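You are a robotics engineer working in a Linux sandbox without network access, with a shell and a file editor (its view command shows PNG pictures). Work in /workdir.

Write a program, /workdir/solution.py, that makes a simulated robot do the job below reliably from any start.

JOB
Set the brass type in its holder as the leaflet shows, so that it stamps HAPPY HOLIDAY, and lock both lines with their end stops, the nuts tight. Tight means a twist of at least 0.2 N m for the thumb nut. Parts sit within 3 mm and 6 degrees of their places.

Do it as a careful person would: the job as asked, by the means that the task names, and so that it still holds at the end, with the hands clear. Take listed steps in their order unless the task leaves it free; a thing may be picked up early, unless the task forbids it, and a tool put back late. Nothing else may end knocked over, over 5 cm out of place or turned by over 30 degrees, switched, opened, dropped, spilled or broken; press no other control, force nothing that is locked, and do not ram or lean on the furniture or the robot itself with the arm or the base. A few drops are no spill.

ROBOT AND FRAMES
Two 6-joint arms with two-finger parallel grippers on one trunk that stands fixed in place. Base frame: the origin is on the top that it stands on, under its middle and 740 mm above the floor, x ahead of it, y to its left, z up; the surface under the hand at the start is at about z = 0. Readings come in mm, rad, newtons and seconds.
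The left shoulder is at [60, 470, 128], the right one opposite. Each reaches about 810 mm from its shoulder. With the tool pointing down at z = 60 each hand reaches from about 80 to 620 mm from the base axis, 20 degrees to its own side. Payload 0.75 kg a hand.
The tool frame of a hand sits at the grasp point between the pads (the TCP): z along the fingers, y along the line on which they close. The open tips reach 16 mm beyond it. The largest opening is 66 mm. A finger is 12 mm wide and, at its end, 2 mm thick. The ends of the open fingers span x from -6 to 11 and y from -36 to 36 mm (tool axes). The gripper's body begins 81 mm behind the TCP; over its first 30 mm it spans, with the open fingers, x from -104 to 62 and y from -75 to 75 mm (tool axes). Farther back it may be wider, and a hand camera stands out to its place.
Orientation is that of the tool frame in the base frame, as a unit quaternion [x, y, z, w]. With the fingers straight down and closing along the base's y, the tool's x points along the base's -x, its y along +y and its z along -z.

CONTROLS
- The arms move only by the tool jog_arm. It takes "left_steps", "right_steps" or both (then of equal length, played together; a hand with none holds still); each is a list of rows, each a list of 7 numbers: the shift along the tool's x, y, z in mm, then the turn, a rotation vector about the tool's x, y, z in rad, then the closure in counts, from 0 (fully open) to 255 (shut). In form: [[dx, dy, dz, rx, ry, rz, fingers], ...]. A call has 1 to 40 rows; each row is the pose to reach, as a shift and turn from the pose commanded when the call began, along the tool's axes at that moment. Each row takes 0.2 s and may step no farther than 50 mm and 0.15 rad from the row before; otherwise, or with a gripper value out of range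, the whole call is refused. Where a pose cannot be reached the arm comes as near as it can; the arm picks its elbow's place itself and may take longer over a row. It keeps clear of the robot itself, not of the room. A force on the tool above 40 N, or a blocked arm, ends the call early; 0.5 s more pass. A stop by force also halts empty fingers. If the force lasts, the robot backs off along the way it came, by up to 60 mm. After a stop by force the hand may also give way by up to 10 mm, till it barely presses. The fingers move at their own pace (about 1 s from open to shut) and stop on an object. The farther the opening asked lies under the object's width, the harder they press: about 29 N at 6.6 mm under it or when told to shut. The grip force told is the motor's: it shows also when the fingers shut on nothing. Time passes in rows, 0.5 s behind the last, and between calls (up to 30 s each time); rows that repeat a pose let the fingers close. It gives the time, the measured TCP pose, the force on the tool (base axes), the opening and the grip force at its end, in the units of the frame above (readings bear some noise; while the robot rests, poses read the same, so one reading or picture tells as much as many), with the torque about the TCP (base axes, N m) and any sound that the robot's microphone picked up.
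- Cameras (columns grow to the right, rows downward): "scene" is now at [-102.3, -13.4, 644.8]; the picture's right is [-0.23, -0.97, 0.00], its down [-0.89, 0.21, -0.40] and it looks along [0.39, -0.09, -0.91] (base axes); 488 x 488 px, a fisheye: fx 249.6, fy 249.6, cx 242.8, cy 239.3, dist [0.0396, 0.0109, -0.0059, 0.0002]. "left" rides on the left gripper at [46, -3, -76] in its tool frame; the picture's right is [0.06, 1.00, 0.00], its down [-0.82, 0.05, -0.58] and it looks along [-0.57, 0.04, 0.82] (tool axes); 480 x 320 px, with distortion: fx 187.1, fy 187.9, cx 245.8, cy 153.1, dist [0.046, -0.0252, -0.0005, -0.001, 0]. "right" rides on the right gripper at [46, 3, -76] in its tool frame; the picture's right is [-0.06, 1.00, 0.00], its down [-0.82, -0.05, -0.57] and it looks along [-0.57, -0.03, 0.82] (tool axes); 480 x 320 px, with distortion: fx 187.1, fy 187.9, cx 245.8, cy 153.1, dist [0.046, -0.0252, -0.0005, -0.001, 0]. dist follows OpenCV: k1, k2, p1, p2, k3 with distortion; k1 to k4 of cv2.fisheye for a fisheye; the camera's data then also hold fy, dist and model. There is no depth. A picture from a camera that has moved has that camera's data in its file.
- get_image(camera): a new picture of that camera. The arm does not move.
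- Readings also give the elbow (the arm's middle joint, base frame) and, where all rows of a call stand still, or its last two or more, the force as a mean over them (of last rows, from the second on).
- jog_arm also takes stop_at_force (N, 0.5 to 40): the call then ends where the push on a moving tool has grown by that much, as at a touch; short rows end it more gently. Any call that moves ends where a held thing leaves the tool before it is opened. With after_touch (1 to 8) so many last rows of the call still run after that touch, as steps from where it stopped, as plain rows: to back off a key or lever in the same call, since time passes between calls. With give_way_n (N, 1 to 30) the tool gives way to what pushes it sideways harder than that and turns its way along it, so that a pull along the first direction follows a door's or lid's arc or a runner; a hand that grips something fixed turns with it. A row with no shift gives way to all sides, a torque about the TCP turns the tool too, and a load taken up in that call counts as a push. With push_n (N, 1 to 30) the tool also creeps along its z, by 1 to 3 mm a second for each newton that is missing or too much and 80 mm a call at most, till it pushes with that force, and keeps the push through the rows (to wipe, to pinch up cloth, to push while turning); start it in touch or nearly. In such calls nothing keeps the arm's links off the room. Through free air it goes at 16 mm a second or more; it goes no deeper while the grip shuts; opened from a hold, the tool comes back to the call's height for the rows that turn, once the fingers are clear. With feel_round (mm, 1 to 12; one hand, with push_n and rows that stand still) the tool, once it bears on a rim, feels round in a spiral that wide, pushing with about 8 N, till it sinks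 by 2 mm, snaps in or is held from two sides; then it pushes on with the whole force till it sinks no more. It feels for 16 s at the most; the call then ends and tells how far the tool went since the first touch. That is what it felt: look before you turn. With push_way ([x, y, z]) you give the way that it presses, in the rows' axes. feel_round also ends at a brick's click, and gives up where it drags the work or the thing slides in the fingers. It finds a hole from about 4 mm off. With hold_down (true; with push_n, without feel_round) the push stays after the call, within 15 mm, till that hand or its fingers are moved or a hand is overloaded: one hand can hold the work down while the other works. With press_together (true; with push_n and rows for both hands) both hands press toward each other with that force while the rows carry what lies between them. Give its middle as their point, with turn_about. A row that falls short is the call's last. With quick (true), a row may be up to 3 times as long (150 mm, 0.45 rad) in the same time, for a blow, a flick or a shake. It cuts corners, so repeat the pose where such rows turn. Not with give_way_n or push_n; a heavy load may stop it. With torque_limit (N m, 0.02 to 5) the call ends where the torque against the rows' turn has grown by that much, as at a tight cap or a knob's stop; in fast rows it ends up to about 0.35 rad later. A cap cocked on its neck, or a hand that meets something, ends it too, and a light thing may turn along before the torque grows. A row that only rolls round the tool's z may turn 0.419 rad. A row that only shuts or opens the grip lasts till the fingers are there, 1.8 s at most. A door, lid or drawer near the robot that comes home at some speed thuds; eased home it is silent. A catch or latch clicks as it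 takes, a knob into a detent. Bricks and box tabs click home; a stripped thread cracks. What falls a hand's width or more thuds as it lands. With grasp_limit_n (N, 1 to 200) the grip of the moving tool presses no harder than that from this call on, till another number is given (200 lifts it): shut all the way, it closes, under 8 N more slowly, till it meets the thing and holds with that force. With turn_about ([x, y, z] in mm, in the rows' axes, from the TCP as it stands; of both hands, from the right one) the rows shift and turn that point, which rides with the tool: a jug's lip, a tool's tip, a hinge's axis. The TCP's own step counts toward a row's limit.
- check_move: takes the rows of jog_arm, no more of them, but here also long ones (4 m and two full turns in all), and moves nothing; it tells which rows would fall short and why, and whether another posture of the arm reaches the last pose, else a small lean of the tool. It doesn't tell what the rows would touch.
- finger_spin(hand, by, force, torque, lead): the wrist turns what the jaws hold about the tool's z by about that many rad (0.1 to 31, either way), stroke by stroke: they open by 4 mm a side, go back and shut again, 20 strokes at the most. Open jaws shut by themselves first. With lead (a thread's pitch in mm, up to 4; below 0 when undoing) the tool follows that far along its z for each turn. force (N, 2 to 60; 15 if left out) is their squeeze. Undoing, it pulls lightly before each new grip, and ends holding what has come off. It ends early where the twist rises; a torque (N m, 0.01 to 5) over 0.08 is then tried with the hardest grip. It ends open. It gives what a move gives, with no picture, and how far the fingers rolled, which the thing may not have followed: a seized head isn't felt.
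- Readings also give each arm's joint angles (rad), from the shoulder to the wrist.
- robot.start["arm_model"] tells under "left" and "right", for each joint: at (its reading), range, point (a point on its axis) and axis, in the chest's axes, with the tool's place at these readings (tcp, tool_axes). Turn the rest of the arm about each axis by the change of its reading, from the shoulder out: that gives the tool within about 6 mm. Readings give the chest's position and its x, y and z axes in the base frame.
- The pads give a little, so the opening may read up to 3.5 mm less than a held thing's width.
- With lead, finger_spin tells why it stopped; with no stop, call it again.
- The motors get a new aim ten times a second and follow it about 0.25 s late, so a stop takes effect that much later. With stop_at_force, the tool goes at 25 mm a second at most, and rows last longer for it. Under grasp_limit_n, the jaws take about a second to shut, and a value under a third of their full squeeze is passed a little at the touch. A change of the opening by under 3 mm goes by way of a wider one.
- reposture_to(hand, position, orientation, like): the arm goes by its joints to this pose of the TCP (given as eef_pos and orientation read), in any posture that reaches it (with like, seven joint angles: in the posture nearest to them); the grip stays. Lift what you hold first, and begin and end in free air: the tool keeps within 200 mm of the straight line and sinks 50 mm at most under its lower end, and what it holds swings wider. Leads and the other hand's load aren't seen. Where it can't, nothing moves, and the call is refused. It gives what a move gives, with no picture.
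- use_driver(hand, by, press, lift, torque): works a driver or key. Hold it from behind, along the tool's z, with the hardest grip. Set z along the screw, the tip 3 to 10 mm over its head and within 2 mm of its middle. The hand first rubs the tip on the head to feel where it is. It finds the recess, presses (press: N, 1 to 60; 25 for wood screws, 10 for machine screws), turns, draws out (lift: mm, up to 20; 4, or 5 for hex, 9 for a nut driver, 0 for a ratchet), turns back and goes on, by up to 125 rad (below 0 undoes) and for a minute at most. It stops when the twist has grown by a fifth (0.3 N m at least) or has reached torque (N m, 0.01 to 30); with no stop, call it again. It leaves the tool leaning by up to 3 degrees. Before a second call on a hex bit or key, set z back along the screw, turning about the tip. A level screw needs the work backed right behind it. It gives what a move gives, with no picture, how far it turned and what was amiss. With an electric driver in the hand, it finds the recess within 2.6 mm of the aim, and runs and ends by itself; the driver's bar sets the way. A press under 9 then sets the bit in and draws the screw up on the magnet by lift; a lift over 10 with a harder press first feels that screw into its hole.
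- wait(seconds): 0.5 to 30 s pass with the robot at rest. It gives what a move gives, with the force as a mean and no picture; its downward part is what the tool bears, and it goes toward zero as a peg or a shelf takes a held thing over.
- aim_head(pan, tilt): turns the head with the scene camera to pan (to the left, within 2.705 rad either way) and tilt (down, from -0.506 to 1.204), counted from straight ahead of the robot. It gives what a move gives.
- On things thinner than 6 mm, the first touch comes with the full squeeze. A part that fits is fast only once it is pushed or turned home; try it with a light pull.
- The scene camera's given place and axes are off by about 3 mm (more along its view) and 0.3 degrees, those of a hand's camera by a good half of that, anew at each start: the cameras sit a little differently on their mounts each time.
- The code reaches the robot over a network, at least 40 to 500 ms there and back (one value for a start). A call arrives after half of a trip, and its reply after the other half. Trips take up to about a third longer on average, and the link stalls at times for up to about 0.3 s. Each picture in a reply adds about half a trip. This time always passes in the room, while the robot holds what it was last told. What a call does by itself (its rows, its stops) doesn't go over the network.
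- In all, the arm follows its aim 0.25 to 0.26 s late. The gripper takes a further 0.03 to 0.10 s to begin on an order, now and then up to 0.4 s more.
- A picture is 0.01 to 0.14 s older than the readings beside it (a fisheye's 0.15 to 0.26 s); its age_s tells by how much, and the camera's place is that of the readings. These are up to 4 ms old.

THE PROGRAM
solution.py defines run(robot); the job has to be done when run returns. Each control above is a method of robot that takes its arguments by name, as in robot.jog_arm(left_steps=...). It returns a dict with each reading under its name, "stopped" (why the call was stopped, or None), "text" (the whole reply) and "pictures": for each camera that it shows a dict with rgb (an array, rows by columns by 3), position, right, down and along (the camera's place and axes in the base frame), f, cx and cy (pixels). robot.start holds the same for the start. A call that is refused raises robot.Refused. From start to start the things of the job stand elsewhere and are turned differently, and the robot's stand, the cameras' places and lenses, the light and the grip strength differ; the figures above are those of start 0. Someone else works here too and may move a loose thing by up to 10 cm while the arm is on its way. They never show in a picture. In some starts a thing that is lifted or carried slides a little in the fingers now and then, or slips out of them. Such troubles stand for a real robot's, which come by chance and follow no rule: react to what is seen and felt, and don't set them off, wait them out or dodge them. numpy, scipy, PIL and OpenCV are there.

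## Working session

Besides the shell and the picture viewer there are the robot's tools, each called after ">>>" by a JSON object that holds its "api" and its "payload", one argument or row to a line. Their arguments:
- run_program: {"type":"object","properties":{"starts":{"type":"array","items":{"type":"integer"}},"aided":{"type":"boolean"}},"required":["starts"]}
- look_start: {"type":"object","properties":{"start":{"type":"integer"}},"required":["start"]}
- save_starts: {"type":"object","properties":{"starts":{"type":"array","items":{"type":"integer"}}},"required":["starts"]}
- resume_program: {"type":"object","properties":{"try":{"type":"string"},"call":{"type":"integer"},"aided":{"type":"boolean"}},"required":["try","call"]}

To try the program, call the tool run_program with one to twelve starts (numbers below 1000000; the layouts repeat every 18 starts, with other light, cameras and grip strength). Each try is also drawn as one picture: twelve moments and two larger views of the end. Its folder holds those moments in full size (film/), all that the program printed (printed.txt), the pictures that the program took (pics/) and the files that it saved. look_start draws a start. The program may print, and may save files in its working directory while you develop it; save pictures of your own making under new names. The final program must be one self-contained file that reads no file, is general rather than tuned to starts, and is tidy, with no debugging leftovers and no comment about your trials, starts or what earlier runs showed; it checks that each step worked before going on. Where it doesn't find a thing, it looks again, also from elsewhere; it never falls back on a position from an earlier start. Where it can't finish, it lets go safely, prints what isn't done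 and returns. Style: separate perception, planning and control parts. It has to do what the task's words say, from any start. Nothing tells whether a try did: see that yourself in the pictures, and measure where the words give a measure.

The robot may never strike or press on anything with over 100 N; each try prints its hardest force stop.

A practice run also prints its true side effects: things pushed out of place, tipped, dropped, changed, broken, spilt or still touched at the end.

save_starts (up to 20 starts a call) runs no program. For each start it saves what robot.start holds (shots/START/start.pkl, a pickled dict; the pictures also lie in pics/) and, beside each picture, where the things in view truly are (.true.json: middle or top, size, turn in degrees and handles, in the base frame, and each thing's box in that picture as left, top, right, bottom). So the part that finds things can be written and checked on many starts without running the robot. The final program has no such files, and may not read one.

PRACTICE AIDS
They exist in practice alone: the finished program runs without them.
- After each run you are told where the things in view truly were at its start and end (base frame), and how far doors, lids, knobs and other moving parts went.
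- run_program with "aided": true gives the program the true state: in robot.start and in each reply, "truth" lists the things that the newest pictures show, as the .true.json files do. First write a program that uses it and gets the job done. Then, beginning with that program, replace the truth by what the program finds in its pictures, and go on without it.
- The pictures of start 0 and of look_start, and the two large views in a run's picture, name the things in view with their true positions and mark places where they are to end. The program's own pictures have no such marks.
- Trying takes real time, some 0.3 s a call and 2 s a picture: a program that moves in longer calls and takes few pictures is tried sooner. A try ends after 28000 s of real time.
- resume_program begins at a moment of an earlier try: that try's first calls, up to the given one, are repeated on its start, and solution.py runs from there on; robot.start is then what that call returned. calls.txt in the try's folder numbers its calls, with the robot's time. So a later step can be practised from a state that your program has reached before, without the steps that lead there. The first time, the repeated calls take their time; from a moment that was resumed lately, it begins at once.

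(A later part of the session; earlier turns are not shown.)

```bash
cd /workdir; cat src/1_common.py src/2_pictures.py
```

```text
"""Sets brass type in its holder to stamp HAPPY HOLIDAY and locks both lines.

Lengths are in mm, angles in rad, poses are 4 x 4 matrices in the base frame.
"""
import functools
import itertools
from collections import namedtuple
from dataclasses import dataclass, field

import cv2
import numpy as np
from scipy.optimize import minimize
from scipy.spatial.transform import Rotation

# =============================================================================
# The job and its things
# =============================================================================

# The holder's frame lies on the table, under the middle of the end bar's inner face. Its x
# runs along the channels toward that bar, its y away from the robot. Each line is given, as
# in the leaflet, from the bar on, with the y of its channel.
LINES = (("*HAPPY*", 25.0), ("HOLIDAY", -25.0))
PLATE_SIZE, PLATE_MIDDLE, PLATE_TOP = (242.0, 119.0), -79.0, 12.0
RAIL_LENGTH, RAIL_TOP = 130.0, 18.0
STUD_X, STUD_TOP = -146.4, 30.0
BOLT_X, BOLT_Y = (-188.5, 33.0), 48.5
TRAY_FLOOR, TRAY_RIM = 5.0, 11.0
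LEAFLET_WIDTH, LEAFLET_HEIGHT, LEAFLET_LEAN = 420.0, 258.0, np.radians(30)
LEAFLET_TO_WALL = 200.0  # at the least, from its foot
BYSTANDER_HEIGHT = 100.0
NUT_PITCH, NUT_TRAVEL = 1.0, 6.0
TWIST_WANTED, TWIST_ENOUGH = 0.35, 0.26  # N m, with a margin for the wrist's own friction

# A part's frame lies in the middle of its top, with z up. Parts are set with the holder's axes.
TYPE_WIDTH = {"*": 14, "A": 18, "D": 17, "E": 15, "H": 17, "I": 10, "L": 14, "N": 18, "O": 18,
              "P": 15, "Y": 16}
SIZE = {kind: (width, 22.0, 23.0) for kind, width in TYPE_WIDTH.items()}
SIZE.update(stop=(70.0, 21.0, 10.0), nut=(26.0, 26.0, 12.0), block=(24.0, 24.0, 23.0))
SAME_WHEN_TURNED = {"*", "H", "I", "N", "O", "stop"}
TWINS = {"*", "A", "H", "P", "Y", "stop", "nut"}
GLYPH_RELIEF = 3.0

SIDES = ("left", "right")
FINGERTIP, PINCH = 16.0, np.array([2.5, 0.0, 12.0])

# The head's post and the arms' bases as upright cylinders: x, y, top, radius.
ROBOT_BODY = ([(0, 0, 55, 52), (0, 0, 140, 36), (-15, 0, 700, 24), (-45, 0, 700, 24)]
              + [(x, y, top, radius) for y in (-470, 470)
                 for x, top, radius in ((60, 12, 105), (60, 175, 70), (-40, 80, 60))])


def rot(axis, angle):
    c, s = np.cos(angle), np.sin(angle)
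    return np.array({"x": [[1, 0, 0], [0, c, -s], [0, s, c]],
                     "y": [[c, 0, s], [0, 1, 0], [-s, 0, c]],
                     "z": [[c, -s, 0], [s, c, 0], [0, 0, 1]]}[axis], float)


def frame(position=(0, 0, 0), rotation=None):
    pose = np.eye(4)
    pose[:3, 3] = position
    if rotation is not None:
        pose[:3, :3] = rotation
    return pose


def level(x, y, z, yaw):
    return frame((x, y, z), rot("z", yaw))


def raised(pose, height):
    return frame((0, 0, height)) @ pose


def inverse(pose):
    return frame(-pose[:3, :3].T @ pose[:3, 3], pose[:3, :3].T)


def carry(pose, points):
    """The points of a frame, in the frame in which its pose is given."""
    return np.asarray(points, float) @ pose[:3, :3].T + pose[:3, 3]


def yaw_of(pose):
    return np.arctan2(pose[1, 0], pose[0, 0])


def wrap(angle, period=2 * np.pi):
    return (angle + period / 2) % period - period / 2


def turn_vector(rotation):
    return Rotation.from_matrix(rotation).as_rotvec()


def turn_matrix(vector):
    return Rotation.from_rotvec(vector).as_matrix()


def apart(a, b):
    """The distance of two points, seen from above."""
    return np.hypot(a[0] - b[0], a[1] - b[1])


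def depth_within(pose, size, points):
    """How far points lie inside a rectangle, seen along its z."""
    return np.min(np.divide(size[:2], 2) - np.abs(carry(inverse(pose), points)[..., :2]), -1)


def box_corners(pose, size):
    return carry(pose, np.array(list(itertools.product((-.5, .5), (-.5, .5), (-1, 0)))) * size)


@functools.cache
def hand_outline(opening):
    """Points on the hand in the tool's frame, each with the room that it needs."""
    back, across, outer, sign = np.meshgrid((0, 3, 6, 10, 15, 21, 30, 45, 65), (0, 0.5, 1), (0, 1),
                                            (-1, 1))
    fingers = np.stack([-6 - 0.05 * back + across * (17 + 0.2 * back),
                        sign * (opening / 2 + outer * (3 + 0.42 * back)),
                        FINGERTIP - back, 0.5 + 0.05 * back], -1).reshape(-1, 4)
    body = itertools.product(np.linspace(-104, 62, 7), np.linspace(-75, 75, 7), (-81, -111), [4])
    camera = itertools.product((63,), (-22, 0, 22), (-64, -110), [4])
    wrist = itertools.product((-50, 0, 50), (-40, 0, 40), (-150, -200, -235), [4])
    return np.vstack([fingers, *body, *camera, *wrist])


class Chain:
    """An arm's kinematics: waist, shoulder, elbow, forearm roll, wrist pitch and wrist roll."""

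    JOINTS = [0, 1, 3, 4, 5, 6]

    def __init__(self, start, side):
        model = start["arm_model"][side]
        chest = np.round(start["chest position"])
        points = np.array(model["point"])[self.JOINTS] + chest
        tool = frame(model["tcp"] + chest, squared(np.transpose(model["tool_axes"])))
        roll_sign = np.sign(model["axis"][0][2])
        self.signs = np.array([roll_sign, 1, 1, roll_sign, 1, roll_sign])
        self.limits = np.sort(np.array(model["range"])[self.JOINTS] * self.signs[:, None]).T
        self.shoulder = points[1]
        self.upper = np.linalg.norm(points[2] - points[1])
        self.crank = np.arccos((points[2, 2] - points[1, 2]) / self.upper) - model["at"][1]
        self.fore = np.linalg.norm(points[4] - points[2])
        self.hand = np.linalg.norm(tool[:3, 3] - points[4])
        self.mount = inverse(tool) @ picture_pose(start["pictures"][side])

    def links(self, q):
        """The tool's pose, and a point on each joint's axis with that axis."""
        waist = rot("z", q[0])
        fore = waist @ rot("y", q[1] + q[2])
        rolled = fore @ rot("z", q[3])
        tool = rolled @ rot("y", q[4]) @ rot("z", q[5])
        elbow = self.shoulder + self.upper * waist @ rot("y", q[1] + self.crank)[:, 2]
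        wrist = elbow + self.fore * fore[:, 2]
        points = np.array([self.shoulder, self.shoulder, elbow, wrist, wrist, wrist])
        axes = np.array([waist[:, 2], waist[:, 1], waist[:, 1], fore[:, 2], rolled[:, 1],
                         tool[:, 2]])
        return frame(wrist + self.hand * tool[:, 2], tool), points, axes

    def pose(self, q):
        return self.links(q)[0]

    def jacobian(self, q, point=(0, 0, 0)):
        """How a point of the tool shifts and the tool turns with each joint."""
        tool, points, axes = self.links(q)
        return np.vstack([np.cross(axes, carry(tool, point) - points).T, axes.T])

    def joints(self, pose):
        """The posture with the elbow up that gives a pose; the arm is stretched beyond reach."""
        x, y, z = pose[:3, 3] - self.hand * pose[:3, 2] - self.shoulder
        span = np.sqrt(x * x + y * y + z * z)
        cosine = (span ** 2 - self.upper ** 2 - self.fore ** 2) / (2 * self.upper * self.fore)
        bend = np.arccos(np.clip(cosine, -1, 1))
        lean = np.arccos(z / span) - np.arctan2(self.fore * np.sin(bend),
                                                self.upper + self.fore * np.cos(bend))
        waist = np.arctan2(y, x)
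        w = (rot("z", waist) @ rot("y", lean + bend)).T @ pose[:3, :3]
        return np.array([waist, lean - self.crank, bend + self.crank, np.arctan2(w[1, 2], w[0, 2]),
                         np.arccos(np.clip(w[2, 2], -1, 1)), np.arctan2(w[2, 1], -w[2, 0])])

    def at_ease(self, q, lenient=False):
        """Whether a posture keeps off the joints' limits and off a straight elbow or wrist."""
        spare = 0.04 if lenient else 0.11
        return bool(np.all(q > self.limits[0] + spare) and np.all(q < self.limits[1] - spare)
                    and q[2] > self.crank + 0.13 + 1.8 * spare and q[4] > 0.24 + spare
                    and abs(q[3]) < 1.41 - spare)


def squared(axes):
    """The rotation nearest to three rounded axes."""
    u, _, v = np.linalg.svd(axes)
    return u @ v


def picture_pose(picture):
    axes = np.transpose([picture["right"], picture["down"], picture["along"]])
    return frame(picture["position"], squared(axes))
# =============================================================================
# Perception: pictures
# =============================================================================

TABLE_COLOUR = np.array([90, 150, 115], np.float32)


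def sample(image, pixels):
    """An image's values at any array of (column, row) pairs."""
    count = pixels[..., 0].size
    padded = np.zeros((count + -count % 256, 2), np.float32)
    padded[:count] = pixels.reshape(-1, 2)
    values = cv2.remap(image, padded.reshape(-1, 256, 2), None, cv2.INTER_LINEAR,
                       borderMode=cv2.BORDER_REPLICATE)
    return values.reshape(-1, *image.shape[2:])[:count].reshape(pixels.shape[:-1] + image.shape[2:])


def disc(diameter):
    return cv2.getStructuringElement(cv2.MORPH_ELLIPSE, (diameter, diameter))


def opened(mask, diameter):
    return cv2.morphologyEx(mask.astype(np.uint8), cv2.MORPH_OPEN, disc(diameter)) > 0


def closed(mask, diameter):
    return cv2.morphologyEx(mask.astype(np.uint8), cv2.MORPH_CLOSE, disc(diameter)) > 0


def grown(mask, diameter):
    return cv2.dilate(mask.astype(np.uint8), disc(diameter)) > 0


def regions(mask):
    """The (column, row) pairs of each connected region, the largest first."""
    count, labels = cv2.connectedComponents(mask.astype(np.uint8))
    found = [np.argwhere(labels == label)[:, ::-1] for label in range(1, count)]
    return sorted(found, key=len, reverse=True)


def grid(half_x, half_y, step):
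    """Points in a frame's x-y plane, in rows along x."""
    x, y = (np.arange(-round(half / step), round(half / step) + 1) * step
            for half in (half_x, half_y))
    return np.stack([*np.meshgrid(x, y), np.zeros((len(y), len(x)))], -1)


def rectangles(points, mask):
    """The pose and size of the rectangle round each region of a grid, its longer side along x."""
    for cells in regions(mask):
        region = points[cells[:, 1], cells[:, 0]]
        corners = cv2.boxPoints(cv2.minAreaRect(np.float32(region[:, :2])))
        short, long = sorted(np.diff(corners[:3], axis=0), key=np.linalg.norm)
        size = np.linalg.norm([long, short], axis=1) + apart(points[0, 0], points[0, 1])
        yield level(*corners.mean(0), region[0, 2], np.arctan2(long[1], long[0])), size


class Picture:
    """A picture with its camera's lens and pose."""

    def __init__(self, data):
        self.pose = picture_pose(data)
        self.focal = np.array([data["f"], data.get("fy", data["f"])])
        self.centre = np.array([data["cx"], data["cy"]])
        self.lens = np.array(data["dist"], float)
        self.fisheye = data["model"] == "fisheye"
        self.rgb = np.asarray(data["rgb"], np.float32) + 4
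        red, green, blue = np.moveaxis(self.rgb, -1, 0)
        self.channel = {"light": 0.35 * red + 0.6 * green + 0.05 * blue, "yellow": red - blue,
                        "colour": np.minimum(np.log(green / red), 0.4)}

    def project(self, points):
        x, y, z = np.moveaxis(carry(inverse(self.pose), points), -1, 0)
        if self.fisheye:
            radius = np.hypot(x, y) + 1e-9
            angle = np.arctan2(radius, z)
            scale = angle * np.polyval([*self.lens[3::-1], 1], angle ** 2) / radius
            return np.stack([x * scale, y * scale], -1) * self.focal + self.centre
        z = np.maximum(z, 0.55 * np.hypot(x, y) + 1e-9)
        x, y = x / z, y / z
        k1, k2, p1, p2, k3 = self.lens
        r2 = x * x + y * y
        scale = 1 + r2 * (k1 + r2 * (k2 + r2 * k3))
        return np.stack([x * scale + 2 * p1 * x * y + p2 * (r2 + 2 * x * x),
                         y * scale + 2 * p2 * x * y + p1 * (r2 + 2 * y * y)],
                        -1) * self.focal + self.centre

    def read(self, image, points):
        return sample(image, self.project(points))


class HandPicture(Picture):
    """A hand camera's picture. Its pose is put right by the Atlas."""

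    def __init__(self, data, side, chain, opening):
        super().__init__(data)
        self.side, self.opening, self.mount = side, opening, chain.mount
        self.joints = chain.joints(self.pose @ inverse(chain.mount))

    def range_to(self, point):
        return np.linalg.norm(point - self.pose[:3, 3])

    def shows(self, points):
        """Whether all these points lie in the picture and clear of the fingers."""
        pixels = self.project(points)
        eye = self.mount[:3, 3]
        rays = carry(inverse(self.pose), points) @ self.mount[:3, :3].T
        past_the_tips = -rays[:, 0] < 0.41 * rays[:, 2]
        to_fingers_back = np.minimum(1, (eye[0] + 8) / np.maximum(-rays[:, 0], 1))
        between = np.abs(eye[1] + rays[:, 1] * to_fingers_back) < self.opening / 2
        return bool(np.all(past_the_tips | between) and np.all(pixels > 1)
                    and np.all(pixels < np.array(self.rgb.shape[1::-1]) - 2))

    def on_plane(self, pixels, height):
        """Where the rays of some pixels meet a level plane; rays that run flat are left out."""
        matrix = np.vstack([np.c_[np.diag(self.focal), self.centre], [0, 0, 1]])
        flat = cv2.undistortPoints(pixels.astype(float)[:, None], matrix, self.lens)[:, 0]
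        rays = np.c_[flat, np.ones(len(flat))] @ self.pose[:3, :3].T
        rays = rays[rays[:, 2] < -0.45 * np.linalg.norm(rays, axis=1)]
        return self.pose[:3, 3] + rays * (height - self.pose[2, 3]) / rays[:, 2:]


# =============================================================================
# Perception: flat patterns (glyphs, the holder's words, the holes of stops and nuts)
# =============================================================================

Match = namedtuple("Match", "kind pose score")


class Pattern:
    """A drawing in a frame's x-y plane, compared with pictures within a window.

    The window lies on the drawing's ground, which is `relief` lower.
    """

    STEP = 0.1

    def __init__(self, kind, window, channel="light", ground=0.0, relief=0.0):
        self.kind, self.window, self.channel, self.relief = kind, window, channel, relief
        self.middle = np.round(np.add(window, 5) / self.STEP).astype(int)
        self.image = np.full(2 * self.middle[::-1] + 1, ground, np.float32)
        self.blurred = {}

    def _cells(self, points):
        return np.round((np.array(points, float) / self.STEP + self.middle) * 16).astype(np.int32)

    def stroke(self, lines, width, value=1.0):
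        cv2.polylines(self.image, [self._cells(line) for line in lines], False, value,
                      round(width / self.STEP), shift=4)
        return self

    def fill(self, outline, value=1.0):
        cv2.fillPoly(self.image, [self._cells(outline)], value, shift=4)
        return self

    def values(self, points, blur):
        blur = round(blur, 1)
        if blur not in self.blurred:
< truncated lines 357-393 >
...els = picture.project(carry(pose, local))
            seen = sample(layers, pixels).astype(float)
            by_shift = np.stack([np.sum((picture.project(carry(pose, local + 0.1 * axis)) - pixels)
                                        * seen[:, 1:], 1) / 0.1 for axis in np.eye(3)], 1)
            columns = np.c_[seen[:, 0], np.c_[by_shift, np.cross(local, by_shift)][:, free]]
            columns -= shading @ (shading.T @ columns)
            gain = figure @ columns
            score = gain[0] / (np.linalg.norm(columns[:, 0]) + 1e-9) * np.sign(figure @ drawn)
            if score < 0.2:
                break
            slopes = columns[:, 1:] - np.outer(columns[:, 0], gain[1:] / gain[0])
            step = np.zeros(6)
            step[free] = np.linalg.lstsq(slopes, gain[0] * figure - columns[:, 0], rcond=1e-6)[0]
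            step /= max(1, np.linalg.norm(step[:3]) / 5, np.linalg.norm(step[3:]) / 0.15)
            pose = pose @ frame(step[:3], turn_matrix(step[3:]))
            if np.linalg.norm(step[:3]) < 0.02 and np.linalg.norm(step[3:]) < 0.002:
                break
        return Match(self.kind, pose, score)


def arc(x, y, radius_x, radius_y, first=0, last=360):
    angles = np.radians(np.linspace(first, last, 33))
    return list(zip(x + radius_x * np.cos(angles), y + radius_y * np.sin(angles)))


def ring(radius):
    return np.c_[arc(0, 0, radius, radius), np.zeros(33)]


# The strokes of each sign as it reads, in a square from -1 to 1.
STROKES = {
    "<": [[(1, .65), (-1, -.1), (1, -.85)]],
    "A": [[(-1, -1), (0, 1), (1, -1)], [(-.7, -.4), (.7, -.4)]],
    "D": [[(-1, -1), (-1, 1), *arc(-.34, 0, 1.34, 1, 90, -90), (-1, -1)]],
    "E": [[(1, 1), (-1, 1), (-1, -1), (1, -1)], [(-1, 0), (.6, 0)]],
    "F": [[(1, 1), (-1, 1), (-1, -1)], [(-1, 0), (.7, 0)]],
    "H": [[(-1, -1), (-1, 1)], [(1, -1), (1, 1)], [(-1, 0), (1, 0)]],
    "I": [[(0, -1), (0, 1)], [(-1, 1), (1, 1)], [(-1, -1), (1, -1)]],
    "L": [[(-1, 1), (-1, -1), (1, -1)]],
    "N": [[(-1, -1), (-1, 1), (1, -1), (1, 1)]],
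    "O": [arc(0, 0, 1, 1)],
    "P": [[(-1, -1), (-1, 1), *arc(0, .42, 1, .58, 90, -90), (-1, -.16)]],
    "R": [[(-1, -1), (-1, 1), *arc(0, .48, .9, .52, 90, -90), (-1, -.04)], [(0, -.04), (1, -1)]],
    "S": [arc(0, .52, .9, .48, 40, 270) + arc(0, -.48, 1, .52, 90, -145)],
    "T": [[(-1, 1), (1, 1)], [(0, 1), (0, -1)]],
    "Y": [[(-1, 1), (0, -.1), (1, 1)], [(0, -.1), (0, -1)]],
}
GLYPH_HALF_WIDTH = {"A": 6.0, "D": 5.78, "E": 4.5, "H": 5.76, "I": 2.14, "L": 4.3, "N": 6.5,
                    "O": 6.23, "P": 4.73, "Y": 5.48}
STAR = [(0, 8.5), (2, 2), (6.2, 0), (2, -2), (0, -8.5), (-2, -2), (-6.2, 0), (-2, 2)]

# The words on the holder's middle rail: each sign with the x of its left and right side.
RAIL_WORDS = (
    (("E", -111.35, -107.9), ("N", -106.05, -102.55), ("D", -100.35, -96.65)),
    (("<", -90.85, -87.45), ("<", -86.3, -82.85), ("<", -81.75, -78.3)),
    (("F", -72.65, -69.3), ("I", -67.55, -67.55), ("R", -65.5, -61.85), ("S", -60.0, -56.6),
     ("T", -55.2, -51.4)),
    (("L", -47.7, -44.8), ("E", -43.2, -39.8), ("T", -38.5, -34.7), ("T", -33.8, -29.9),
     ("E", -28.5, -25.1), ("R", -23.2, -19.5)),
)


def glyph_pattern(kind):
    pattern = Pattern(kind, (TYPE_WIDTH[kind] / 2 - 1.5, 9.5), relief=GLYPH_RELIEF)
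    if kind == "*":
        return pattern.fill(STAR)
    mirrored = (-GLYPH_HALF_WIDTH[kind], 7.22)
    return pattern.stroke([np.multiply(line, mirrored) for line in STROKES[kind]], 2.8)


def word_pattern(word):
    """A word's pattern, and its place in the holder's frame."""
    first, last = word[0][1], word[-1][2]
    middle = (first + last) / 2
    pattern = Pattern("holder", ((last - first) / 2 + 2, 5.0), ground=1.0)
    for sign, left, right in word:
        scale, shift = ((right - left) / 2, 2.35), ((left + right) / 2 - middle, 0)
        pattern.stroke([np.multiply(line, scale) + shift for line in STROKES[sign]], 0.7, 0.0)
    return pattern, np.array([middle, 0, RAIL_TOP])


GLYPHS = {kind: glyph_pattern(kind) for kind in TYPE_WIDTH}
WORDS = [word_pattern(word) for word in RAIL_WORDS]
NUT = Pattern("nut", (15.0, 15.0), "yellow").fill(arc(0, 0, 12.7, 12.7)).fill(arc(0, 0, 3, 3), 0.3)
STOPS = [Pattern("stop", (38.0, 13.5), channel, ground=1.0).fill(
    [(-35, -10.5), (35, -10.5), (35, 10.5), (-35, 10.5)], 0.0) for channel in ("colour", "light")]
HOLES = {kind: Pattern(kind, (6.0, 6.0), "unlike").fill(arc(0, 0, radius, radius))
         for kind, radius in (("stop", 3.7), ("nut", 3.2))}


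class GlyphReader:
    """Finds the standing pieces of type in a hand camera's picture."""

    STEP, RADIUS, PLAY = 0.9, 15, 4

    def __init__(self):
        points = grid(*[self.RADIUS * self.STEP] * 2, self.STEP)
        self.inside = np.linalg.norm(points, axis=-1) <= self.RADIUS * self.STEP
        self.labels, drawings, windows = [], [], []
        for kind, pattern in GLYPHS.items():
            for yaw in np.radians(np.arange(0, 180 if kind in SAME_WHEN_TURNED else 360, 10)):
                local = points[self.inside] @ rot("z", yaw)
                window = np.all(np.abs(local[:, :2]) < np.add(pattern.window, 0.8), 1)
                drawn = pattern.values(local, 0.8)
                drawn = (drawn - drawn[window].mean()) * window
                self.labels.append((kind, yaw))
                drawings.append(drawn / np.linalg.norm(drawn))
                windows.append(window)
        self.drawings, self.windows = np.float32(drawings).T, np.float32(windows).T

    def read(self, picture, height=26.0):
        found = []
        for spot in self._bright_spots(picture, height):
            fits = [GLYPHS[guess.kind].fit(picture, guess.pose)
                    for guess in self._guesses(picture, spot)]
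            best = max(fits, key=lambda match: match.score, default=None)
            if (best and best.score > 0.87 and abs(best.pose[2, 3] - height) < 35
                    and picture.shows(GLYPHS[best.kind].outline(best.pose))
                    and all(apart(best.pose[:3, 3], other.pose[:3, 3]) > 8 for other in found)):
                found.append(best)
        return found

    @staticmethod
    def _bright_spots(picture, height):
        light = picture.channel["light"]
        ground = cv2.morphologyEx(light, cv2.MORPH_OPEN, disc(13))
        red, green, blue = np.moveaxis(picture.rgb, -1, 0)
        bright = ((light > 1.7 * ground) & (light > 0.85 * np.percentile(light, 80))
                  & (red > 0.85 * green) & (green > 1.08 * blue))
        for pixels in regions(grown(bright, 3)):
            points = picture.on_plane(pixels, height)
            if len(points) > 25:
                middle, size, _ = cv2.minAreaRect(np.float32(points[:, :2]))
                spot = np.array([*middle, height])
                if 10 < max(size) < 38 and picture.range_to(spot) < 250:
                    yield spot

    def _guesses(self, picture, spot):
        """The few kinds that fit best near a spot, each with its rough pose."""
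        points = spot + grid(*[(self.RADIUS + self.PLAY) * self.STEP] * 2, self.STEP)
        patch = picture.read(picture.channel["light"], points)
        shifted = np.lib.stride_tricks.sliding_window_view(patch - patch.mean(), self.inside.shape)
        seen = shifted[:, :, self.inside].reshape(-1, self.inside.sum())
        spread = seen ** 2 @ self.windows - (seen @ self.windows) ** 2 / self.windows.sum(0)
        scores = seen @ self.drawings / np.sqrt(np.maximum(spread, 1))
        shifts = grid(*[self.PLAY * self.STEP] * 2, self.STEP).reshape(-1, 3)
        guesses = {}
        for label in np.argsort(-scores.max(0))[:12]:
            kind, yaw = self.labels[label]
            score = scores[:, label].max()
            if kind not in guesses and score > max(0.45, scores.max() - 0.15):
                pose = level(*(spot + shifts[scores[:, label].argmax()]), yaw)
                guesses[kind] = Match(kind, pose, score)
        return list(guesses.values())[:3]


def find_stop(picture, pose, reach, on_steel=False):
    """A stop that lies within `reach` of a pose, or None."""
    pattern = STOPS[on_steel]
    turned = [pattern.search(picture, pose @ level(0, 0, 0, yaw), reach)
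              for yaw in np.radians((-14, -7, 0, 7, 14))]
    match = pattern.fit(picture, max(turned, key=lambda match: match.score).pose, free=(0, 1, 5))
    good = match.score > (0.52 if on_steel else 0.78)
    return match if good and picture.shows(box_corners(match.pose, (74, 25, 0))) else None


def find_nut(picture, pose, reach):
    """A nut that lies within `reach` of a pose, or None."""
    match = NUT.fit(picture, NUT.search(picture, pose, reach).pose, free=(0, 1))
    face = picture.read(picture.rgb, carry(match.pose, ring(8)))
    good = match.score > 0.85 and np.all(face[:, 0] > 1.5 * face[:, 2])
    good = good and picture.shows(NUT.outline(match.pose))
    return match if good and find_mark(picture, "nut", match.pose) is not None else None


def find_mark(picture, kind, pose, free=(0, 1)):
    """How a part's glyph or hole lies from where a pose has it, or None if it is not near."""
    if kind in HOLES:
        face = np.median(picture.read(picture.rgb, carry(pose, ring(7))), 0)
        picture.channel["unlike"] = np.minimum(
            np.linalg.norm(np.log(picture.rgb / face), axis=-1), 0.6)
    pattern, least = (HOLES[kind], 0.6) if kind in HOLES else (GLYPHS[kind], 0.82)
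    match = pattern.fit(picture, pattern.search(picture, pose, 5).pose, free)
    return inverse(pose) @ match.pose if match.score > least else None


def find_words(picture, holder, reach):
    """The holder's words that a picture shows, as (place in the holder's frame, match)."""
    found = []
    for pattern, place in WORDS:
        pose = holder @ frame(place)
        if picture.range_to(pose[:3, 3]) < 190 and picture.shows(pattern.outline(pose)):
            match = pattern.fit(picture, pattern.search(picture, pose, reach).pose, free=(0, 1))
            if match.score > 0.7 and picture.shows(pattern.outline(match.pose)):
                found.append((place, match))
    shifts = np.array([match.pose[:3, 3] - carry(holder, place) for place, match in found])
    agreeing = [word for word, shift in zip(found, shifts)
                if np.sum(np.linalg.norm(shifts - shift, axis=1) < 2.0) > 1]
    return found if reach < 4 else agreeing


# =============================================================================
# Perception: parts that have fallen over
# =============================================================================

def stuff(picture, kind, point, known):
    """How surely each pixel shows a stop's dark steel, or a block's brass, from -1 to 1.

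    The fingers and the known parts count neither way.
    """
    red, green, blue = np.moveaxis(np.log(picture.rgb), -1, 0)
    yellow = (red + green) / 2 - blue
    if kind == "stop":
        dark = np.median(picture.read(green, point + ring(50))) - green
        grey = np.minimum(0.25 - np.abs(yellow), 0.17 - np.abs(green - red))
        likeness = np.maximum(np.minimum(grey, dark - 0.3), dark - 0.9)
    else:
        likeness = np.maximum(yellow - 0.7, np.minimum(yellow - 0.35, 3 * (green - red + 0.1)))
    likeness = np.clip(np.float32(8 * likeness), -1, 1)
    hand, tool = hand_outline(picture.opening)[:, :3], picture.pose @ inverse(picture.mount)
    solids = [carry(tool, hand[(hand[:, 2] > -50) & (sign * hand[:, 1] > 0)]) for sign in (-1, 1)]
    solids += [box_corners(raised(part.pose, 1.5), np.add(part.size, 3))
               for part in known if apart(part.state, point) < 130]
    for corners in solids:
        cv2.fillConvexPoly(likeness, cv2.convexHull(np.int32(picture.project(corners).round())), 0)
    return likeness


def find_outlines(picture, kind, point, known):
    """The rectangles round unknown stops or blocks near a point, the nearest first."""
    points = point + grid(70, 70, 0.5)
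    mask = opened(closed(picture.read(stuff(picture, kind, point, known), points) > 0, 5), 13)
    least, most = (45, 95) if kind == "stop" else (14, 45)
    return sorted(((pose, size) for pose, size in rectangles(points, mask)
                   if least < size[0] < most and picture.shows(pose[None, :3, 3])),
                  key=lambda outline: apart(outline[0][:3, 3], point))


def fit_box(pictures, kind, outline, floor, known):
    """The pose and size of the box on a floor that best covers a thing in all pictures."""
    pose, size = outline
    row_sums = [np.cumsum(stuff(picture, kind, pose[:3, 3], known), 1) for picture in pictures]
    shares = np.linspace(0.02, 0.98, 25)[:, None, None]

    def box(values):
        x, y, height, turn, length, width = values
        return level(x, y, floor + height, turn / size[0]), np.array([length, width, height])

    def uncovered(values):
        total = 0.0
        for picture, sums in zip(pictures, row_sums):
            hull = cv2.convexHull(np.float32(picture.project(box_corners(*box(values)))))[:, 0]
            edges = np.roll(hull, -1, 0) - hull
            total -= sample(sums, hull + shares * edges - (0.5, 0)).mean(0) @ edges[:, 1]
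        return total

    guesses = np.array([[*pose[:2, 3], 16, (yaw_of(pose) + turn) * size[0], *size]
                        for turn in (0, -0.4, 0.4)])
    fits = [minimize(uncovered, guess, method="Nelder-Mead",
                     options={"initial_simplex": guess + 4 * np.eye(7, 6), "xatol": 0.1, "fatol": 1})
            for guess in guesses]
    return box(min(fits, key=lambda fit: fit.fun).x)


def glyph_likeness(pictures, pose, size):
    """How dark and patchy a box's side toward its x is, in the picture that faces it best."""
    side = pose @ frame((size[0] / 2, 0, -size[2] / 2), rot("y", np.pi / 2))

    def facing(picture):
        return carry(inverse(side), picture.pose[:3, 3])[2] / picture.range_to(side[:3, 3])

    picture = max(pictures, key=facing)
    light = np.log(picture.channel["light"])
    points = carry(side, grid(max(size[2] / 2 - 2.5, 1), max(size[1] / 2 - 2.5, 1), 0.5))
    dark, bright = np.percentile(picture.read(light, points), (15, 85))
    around = np.median(picture.read(light, side[:3, 3] + ring(35)))
    return around - dark + (bright - dark) / 2 if facing(picture) > 0.35 else 1.3


def find_fallen(pictures, kind, outline, floor, known):
    """A fallen part's pose and size.

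    A block's x points to its glyph. If none shows on a high block, which is then upside down or
    a nut on its rim, x points across it.
    """
    pose, size = fit_box(pictures, kind, outline, floor, known)
    sizes = size, size[[1, 0, 2]]
    turned = [(pose @ level(0, 0, 0, turn * np.pi / 2), sizes[turn % 2]) for turn in range(4)]
    if kind == "stop":
        return max(turned, key=lambda box: box[1][0])
    likeness = [glyph_likeness(pictures, *box) * (box[1][0] > 17) for box in turned]
    if max(likeness) > 1.45 or size[2] < 19:
        return turned[np.argmax(likeness)]
    return min(turned, key=lambda box: box[1][0])
```

```bash
cd /workdir; cat src/3_table.py src/4_atlas.py
```

```text
# =============================================================================
# Perception: the whole table, from the head's camera
# =============================================================================

class TableView:
    """What the head's camera shows, drawn as a map: holder, trays, leaflet and loose things."""

    CELL, HEIGHT = 2.0, 9.0
    MIDDLE, HALF = (300.0, 0.0), (500.0, 800.0)

    def __init__(self, picture):
        self.points = grid(*self.HALF, self.CELL) + (*self.MIDDLE, self.HEIGHT)
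        rgb = picture.read(picture.rgb, self.points)
        near = np.hypot(self.points[..., 0] - 250, self.points[..., 1]) < 400
        rgb *= TABLE_COLOUR / np.median(rgb[near & (rgb[..., 1] > 1.2 * rgb[..., 0])], 0)
        red, green, blue = np.moveaxis(np.log(rgb), -1, 0)
        self.light = green - np.log(TABLE_COLOUR[1])
        self.yellow = cv2.GaussianBlur((red + green) / 2 - blue, (0, 0), 1.5)
        self.bare = (red - green < -0.3) & (self.yellow < 0.2)
        self.grey = (red - green > -0.3) & (self.yellow < 0.2)
        self.holder = self._holder()
        wood = opened(self.yellow > 0.22, 33)
        self.trays = [(raised(pose, -self.HEIGHT), size)
                      for pose, size in rectangles(self.points, wood)
                      if 170 < size[0] < 240 and 105 < size[1] < 160]
        self.on_holder = self._cells([] if self.holder is None else
                                     [(self.holder @ frame((PLATE_MIDDLE, 0, 0)), PLATE_SIZE)], 4)
        self.on_trays = self._cells(self.trays, 2)
        self.clutter = opened(~(self.bare | self.on_holder | self.on_trays), 27)
        self.leaflet = self._leaflet(picture.pose[:3, 3])
        self.bystanders = [(pose, size) for pose, size in rectangles(self.points, self.clutter)
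                           if size[0] < 280 and pose[0, 3] > 400]
        ground = cv2.blur(np.float32(self.bare | self.on_holder | self.on_trays), (41, 41))
        self.on_table = (ground > 0.45) & ~grown(self.clutter, 7)
        for x, y, _, radius in ROBOT_BODY:
            self.on_table &= np.hypot(self.points[..., 0] - x, self.points[..., 1] - y) > radius - 8
        self.things = [(kind, pose) for kind, pose in self._brass() + self._stops()
                       if self.in_reach(pose[:3, 3])]

    @staticmethod
    def in_reach(point):
        """Whether a hand gets there. Beside and behind the arms' bases it does not."""
        x, y = point[0], abs(point[1])
        widest = 380 if x < 0 else 470 if x < 185 else 680
        return x > -150 and y < widest and 130 < apart((x, y), (60, 470)) < 720

    def _cells(self, outlines, margin):
        cells = np.zeros(self.light.shape, bool)
        for pose, size in outlines:
            cells |= depth_within(pose, size, self.points) > -margin
        return cells

    def _holder(self):
        plate = ~self.bare & (self.yellow < 0.2) & (self.light > -0.75)
        for pose, size in rectangles(self.points, opened(closed(plate, 19) & ~self.bare, 31)):
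            if np.all(np.abs(size - PLATE_SIZE) < 22):
                yaw = wrap(yaw_of(pose) + np.pi / 2, np.pi) - np.pi / 2
                return level(*pose[:2, 3], 0, yaw) @ frame((-PLATE_MIDDLE, 0, 0))
        return None

    def _leaflet(self, eye):
        """The middle of the leaflet's foot, with x pointing into it."""
        white = self.grey & (self.light > 0.1) & (self.points[..., 0] > 200)
        cells = max(regions(self.clutter), key=lambda cells: white[cells[:, 1], cells[:, 0]].sum())
        rows = np.unique(cells[:, 1])
        front = self.points[rows, [cells[cells[:, 1] == row, 0].min() for row in rows]]
        x, y = (eye + (front - eye) * eye[2] / (eye[2] - self.HEIGHT))[:, :2].T
        lines = [np.polyfit(y[[first, first + 60]], x[[first, first + 60]], 1)
                 for first in range(0, len(y) - 60, 5)]
        foot = max((np.abs(np.polyval(line, y) - x) < 5 for line in lines), key=np.sum, default=[])
        if np.sum(foot) * self.CELL < 0.6 * LEAFLET_WIDTH:
            return None
        line = np.polyfit(y[foot], x[foot], 1)
        middle = (y[foot].min() + y[foot].max()) / 2
        return level(np.polyval(line, middle), middle, 0, -np.arctan(line[0]))

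    def _brass(self):
        """Blocks of brass: type or nuts, which a hand's camera has yet to tell apart."""
        wood = np.median(self.yellow[self.on_trays]) if self.trays else 0
        excess = np.maximum(self.yellow - np.where(self.on_trays, wood, 0.05), 0)
        excess = cv2.GaussianBlur(np.float32(excess), (0, 0), 2.5)
        peaks = (excess > 0.12) & (excess >= cv2.dilate(excess, disc(17))) & self.on_table
        return [("block", frame((*point[:2], 0))) for point in self.points[peaks]]

    def _stops(self):
        """Dark bars. One that stands on its edge mirrors the table and is not grey."""
        found = []
        for tint, limit in ((self.grey, -0.55), (self.grey, -0.4), (self.grey, -0.25),
                            (self.yellow < 0.2, -0.75), (self.yellow < 0.2, -0.4)):
            dark = tint & (self.light < np.where(self.on_holder, -0.6, limit))
            dark = opened(closed(dark & self.on_table, 5), 5 if tint is not self.grey else 7)
            for pose, size in rectangles(self.points, dark):
                if (56 < size[0] < 90 and 10 < size[1] < 40
                        and all(apart(pose[:3, 3], other[:3, 3]) > 20 for other in found)):
                    found.append(pose)
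        return [("stop", pose) for pose in found]

    def bare_spots(self, radius):
        """Points of the table, well away from its edges, with nothing on it within a radius."""
        room = cv2.distanceTransform(np.uint8(~opened(~self.bare, 5)), cv2.DIST_L2, 5) * self.CELL
        spots = self.points[::10, ::10, :2][room[::10, ::10] > radius]
        return spots[np.all(np.abs(spots - (270, 0)) < (250, 450), axis=1)]
# =============================================================================
# Perception: where everything is, and where the arms truly are
# =============================================================================

@dataclass(eq=False)
class Part:
    """A thing that rests level: x, y, the height of its top, and its yaw."""
    kind: str
    state: np.ndarray
    size: tuple = None
    posture: str = "standing"
    prior: np.ndarray = None
    doubt: np.ndarray = None
    views: list = field(default_factory=list)

    def __post_init__(self):
        self.state = np.array(self.state, float)
        self.size = self.size or SIZE.get(self.kind)

    @classmethod
    def at(cls, kind, pose, **more):
        return cls(kind, [*pose[:3, 3], yaw_of(pose)], **more)

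    @property
    def pose(self):
        return level(*self.state)


Sighting = namedtuple("Sighting", "side joints mark place seen weights")


class Atlas:
    """Fits the things' poses and the arms' reading errors to all that the hands' cameras saw.

    An arm's errors are the offsets of its six joints and the shift and turn of its camera.
    """

    ERROR_DOUBT = np.r_[np.radians([1, 1, 1, 3, 3, 3]), [1.3] * 3, np.radians([0.2] * 3)]

    def __init__(self, chains):
        self.chains = chains
        self.reader = GlyphReader()
        self.clear()

    def clear(self):
        self.errors = {side: np.zeros(12) for side in SIDES}
        self.table = self.holder = self.leaflet = None
        self.hints = []
        self.parts = []
        self.seated = {}
        self.marks = []
        self.sightings = []
        self.covariance = np.diag(np.tile(self.ERROR_DOUBT, 2) ** 2)

    def offsets(self, side):
        return self.errors[side][:6]

    def take_table(self, table):
        """Takes in a view from the head: forgets parts that are gone, and notes unknown things."""
        self.table = table
        if table.leaflet is not None:
            self.leaflet = table.leaflet
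        if self.holder is None:
            self.holder = Part.at("holder", table.holder)
            self._add_mark(self.holder, (6, 6, 0.1, 0.03))
        self.parts = [part for part in self.parts if part.posture == "standing" and any(
            apart(part.state, pose[:3, 3]) < 22 for _, pose in table.things)]
        self.hints = []
        for kind, pose in table.things:
            if not self.is_seated(pose[:3, 3], 10):
                self.expect(kind, pose)

    def is_seated(self, point, margin=3.0):
        return any(depth_within(part.pose, part.size, point) > -margin
                   for part in self.seated.values())

    def on_holder(self, point, margin=0.0):
        plate = self.holder.pose @ frame((PLATE_MIDDLE, 0, 0))
        return bool(depth_within(plate, PLATE_SIZE, point[:3]) > -margin)

    def known(self):
        return self.parts + list(self.seated.values())

    def is_printed(self, pose):
        """Whether something seen is only a picture in the leaflet."""
        x, y, _ = carry(inverse(self.leaflet), pose[:3, 3])
        return x > 5 and abs(y) < LEAFLET_WIDTH / 2 + 5

    def unexplained(self):
        """The things in the head's view for which no part is known."""
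        hints, parts = list(self.hints), list(self.parts)
        for hint, part in sorted(itertools.product(hints, parts),
                                 key=lambda pair: apart(pair[0].state, pair[1].state)):
            if hint in hints and part in parts and apart(hint.state, part.state) < 24:
                hints.remove(hint)
                parts.remove(part)
        return hints

    def forget(self, part):
        self.parts = [other for other in self.parts if other is not part]
        hint = min(self.hints, key=lambda hint: apart(hint.state, part.state), default=None)
        if hint and apart(hint.state, part.state) < 24:
            self.hints.remove(hint)

    def doubt(self, part):
        """A part was not seen where it should be; its place is worth another look."""
        if part in self.parts:
            self.forget(part)
            self.expect(part.kind, part.pose)

    def expect(self, kind, pose):
        """Notes that something should show near a pose."""
        kind = "stop" if kind == "stop" else "block"
        top = self.ground(pose[:3, 3])[0] + SIZE[kind][2]
        self.hints.append(Part(kind, [*pose[:2, 3], top, yaw_of(pose)]))

    def ground(self, point):
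        """The height of what lies under a point, and its doubt."""
        if self.on_holder(point):
            return (PLATE_TOP + RAIL_TOP) / 2, 3.0
        inside = max((depth_within(*tray, point[:3]) for tray in self.table.trays), default=-np.inf)
        if -12 < inside < 18:
            return TRAY_FLOOR / 2, 3.0
        return TRAY_FLOOR * (inside > 0), 0.3

    def camera_pose(self, side, joints):
        errors, chain = self.errors[side], self.chains[side]
        return (chain.pose(joints + errors[:6]) @ frame(errors[6:9]) @ chain.mount
                @ frame(rotation=turn_matrix(errors[9:])))

    def correct(self, picture):
        picture.pose = self.camera_pose(picture.side, picture.joints)

    def absorb(self, picture):
        """Takes in a hand camera's picture, and returns the loose parts that it shows."""
        self.correct(picture)
        glyphs = [match for match in self.reader.read(picture)
                  if not self.is_seated(match.pose[:3, 3]) and not self.is_printed(match.pose)]
        seen = self._enter(picture, glyphs)
        hardware = []
        for thing in [part for part in self.parts if part in self.marks] + self.unexplained():
            kind = {"block": "nut"}.get(thing.kind, thing.kind)
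            pose = level(*thing.state[:2], self.ground(thing.state)[0] + SIZE[kind][2],
                         thing.state[3])
            if (kind in ("nut", "stop") and picture.range_to(pose[:3, 3]) < 200
                    and picture.shows(pose[None, :3, 3])):
                match = (find_nut(picture, pose, 15) if kind == "nut" else
                         find_stop(picture, pose, 15, self.on_holder(thing.state)))
                if match and not self.is_seated(match.pose[:3, 3]) and all(
                        apart(match.pose[:3, 3], other.pose[:3, 3]) > 15
                        for other in hardware + glyphs):
                    hardware.append(match)
        seen += self._enter(picture, hardware)
        self.absorb_words(picture)
        return seen

    def _enter(self, picture, matches):
        """Ties each match to the part that it fits, or to a new part."""
        seen, matches = [], [(match, self._sighting(picture, match)) for match in matches]
        for match, sighting in sorted(matches, key=lambda pair: sum(
                part.kind == pair[0].kind for part in self.parts)):
            known = [(self._surprise(sighting._replace(mark=part)), index, part)
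                     for index, part in enumerate(self.parts)
                     if part.kind == match.kind and part in self.marks and part not in seen]
            if known and min(known)[0] < 5.0:
                part = min(known)[2]
                if part.kind in TWINS and self._spread(sighting._replace(mark=part)) > 9:
                    continue
            else:
                part = Part.at(match.kind, self.camera_pose(picture.side, picture.joints)
                               @ sighting.seen)
                self.parts = [other for other in self.parts
                              if other in seen or apart(other.state, part.state) > 16] + [part]
                self._add_mark(part, (100, 100, 3, 1))
            self.sightings.append(sighting._replace(mark=part))
            seen.append(part)
            if known and self._spread(sighting._replace(mark=part)) > 3:
                self._solve()
        if matches:
            self._solve()
            self.correct(picture)
        return seen

    def absorb_words(self, picture):
        middle = np.array([-RAIL_LENGTH / 2, 0, RAIL_TOP])
        probe = self._sighting(picture, Match("holder", self.holder.pose @ frame(middle), 1))
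        reach = np.clip(4 * self._spread(probe._replace(mark=self.holder, place=middle)), 2.5, 25)
        words = find_words(picture, self.holder.pose, round(reach * 2) / 2)
        self.sightings += [self._sighting(picture, match)._replace(mark=self.holder, place=place)
                           for place, match in words]
        if words:
            self._solve()
            self.correct(picture)

    def words_seen(self, side):
        return sum(each.mark is self.holder and each.side == side for each in self.sightings)

    def _add_mark(self, part, doubt):
        part.prior, part.doubt = part.state.copy(), np.array(doubt, float)
        self.marks.append(part)
        self.covariance = np.pad(self.covariance, (0, 4))
        self.covariance[-4:, -4:] = np.diag(part.doubt ** 2)

    @staticmethod
    def _sighting(picture, match):
        """A match in the camera's frame, weighted across the ray, along it and in yaw."""
        seen = inverse(picture.pose) @ match.pose
        distance = np.linalg.norm(seen[:3, 3])
        ray = seen[:3, 3] / distance
        across = np.cross((0, 1, 0), ray)
        across /= np.linalg.norm(across)
        sideways = np.hypot(0.3 * distance / picture.focal[0], 0.15)
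        is_type = match.kind in TYPE_WIDTH
        weights = np.zeros((4, 4))
        weights[:3, :3] = [across / sideways, np.cross(ray, across) / sideways,
                           ray * is_type / (0.025 * distance)]
        if is_type or match.kind == "stop":
            weights[3, 3] = 1 / np.radians(5 if match.kind == "O" else 1.5)
        return Sighting(picture.side, picture.joints, None, np.zeros(3), seen, weights)

    def _linearised(self, sighting):
        """A sighting's weighted misfit, its slopes, and the unknowns that these belong to."""
        side, mark = sighting.side, sighting.mark
        tool, points, axes = self.chains[side].links(sighting.joints + self.offsets(side))
        camera = self.camera_pose(side, sighting.joints)
        place = carry(mark.pose, sighting.place)
        x, y, z = local = carry(inverse(camera), place)
        lever = place - mark.state[:3]
        to_camera = camera[:3, :3].T
        slopes = np.zeros((4, 16))
        slopes[:3, :6] = -to_camera @ np.cross(axes, place - points).T
        slopes[:3, 6:9] = -to_camera @ tool[:3, :3]
        slopes[:3, 9:12] = [[0, -z, y], [z, 0, -x], [-y, x, 0]]
        slopes[:3, 12:15] = to_camera
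        slopes[:3, 15] = to_camera @ (-lever[1], lever[0], 0)
        slopes[3, :6], slopes[3, 9:12], slopes[3, 15] = -axes[:, 2], -camera[2, :3], 1
        period = np.pi if mark.kind in SAME_WHEN_TURNED else 2 * np.pi
        misfit = np.r_[local - sighting.seen[:3, 3],
                       wrap(mark.state[3] - yaw_of(camera @ sighting.seen), period)]
        unknowns = np.r_[12 * SIDES.index(side) + np.arange(12),
                         24 + 4 * self.marks.index(mark) + np.arange(4)]
        return sighting.weights @ misfit, sighting.weights @ slopes, unknowns

    def _surprise(self, sighting):
        """How many standard deviations a sighting lies from what was expected."""
        misfit, slopes, unknowns = self._linearised(sighting)
        expected = slopes @ self.covariance[np.ix_(unknowns, unknowns)] @ slopes.T + 2 * np.eye(4)
        return np.sqrt(misfit @ np.linalg.solve(expected, misfit))

    def _spread(self, sighting):
        """How far from its expected place a mark may show, as a standard deviation."""
        _, slopes, unknowns = self._linearised(sighting)
        slopes = slopes[:2] / np.linalg.norm(sighting.weights[0])
        return np.sqrt(np.trace(slopes @ self.covariance[np.ix_(unknowns, unknowns)] @ slopes.T))

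    def _solve(self):
        for part in self.parts:
            if part in self.marks:
                height, part.doubt[2] = self.ground(part.state)
                part.prior[2] = height + part.size[2]
        doubt = np.concatenate([self.ERROR_DOUBT] * 2 + [mark.doubt for mark in self.marks])
        prior = np.concatenate([np.zeros(24)] + [mark.prior for mark in self.marks])
        for iteration in range(8):
            state = np.concatenate([*self.errors.values()] + [mark.state for mark in self.marks])
            normal, gradient = np.diag(doubt ** -2), (state - prior) / doubt ** 2
            for index, sighting in enumerate(self.sightings):
                misfit, slopes, unknowns = self._linearised(sighting)
                fresh = iteration == 0 and index >= len(self.sightings) - 12
                weight = 1.0 if fresh else 1 / (1 + misfit @ misfit / 16)
                normal[np.ix_(unknowns, unknowns)] += weight * slopes.T @ slopes
                gradient[unknowns] += weight * slopes.T @ misfit
            self.covariance = np.linalg.inv(normal)
            step = -self.covariance @ gradient
            state += step
            self.errors = dict(zip(SIDES, state[:24].reshape(2, 12)))
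            for mark, values in zip(self.marks, state[24:].reshape(-1, 4)):
                mark.state = values
            if np.abs(step[:24] / doubt[:24]).max() < 0.05 and np.abs(step[24:]).max() < 3:
                break
```

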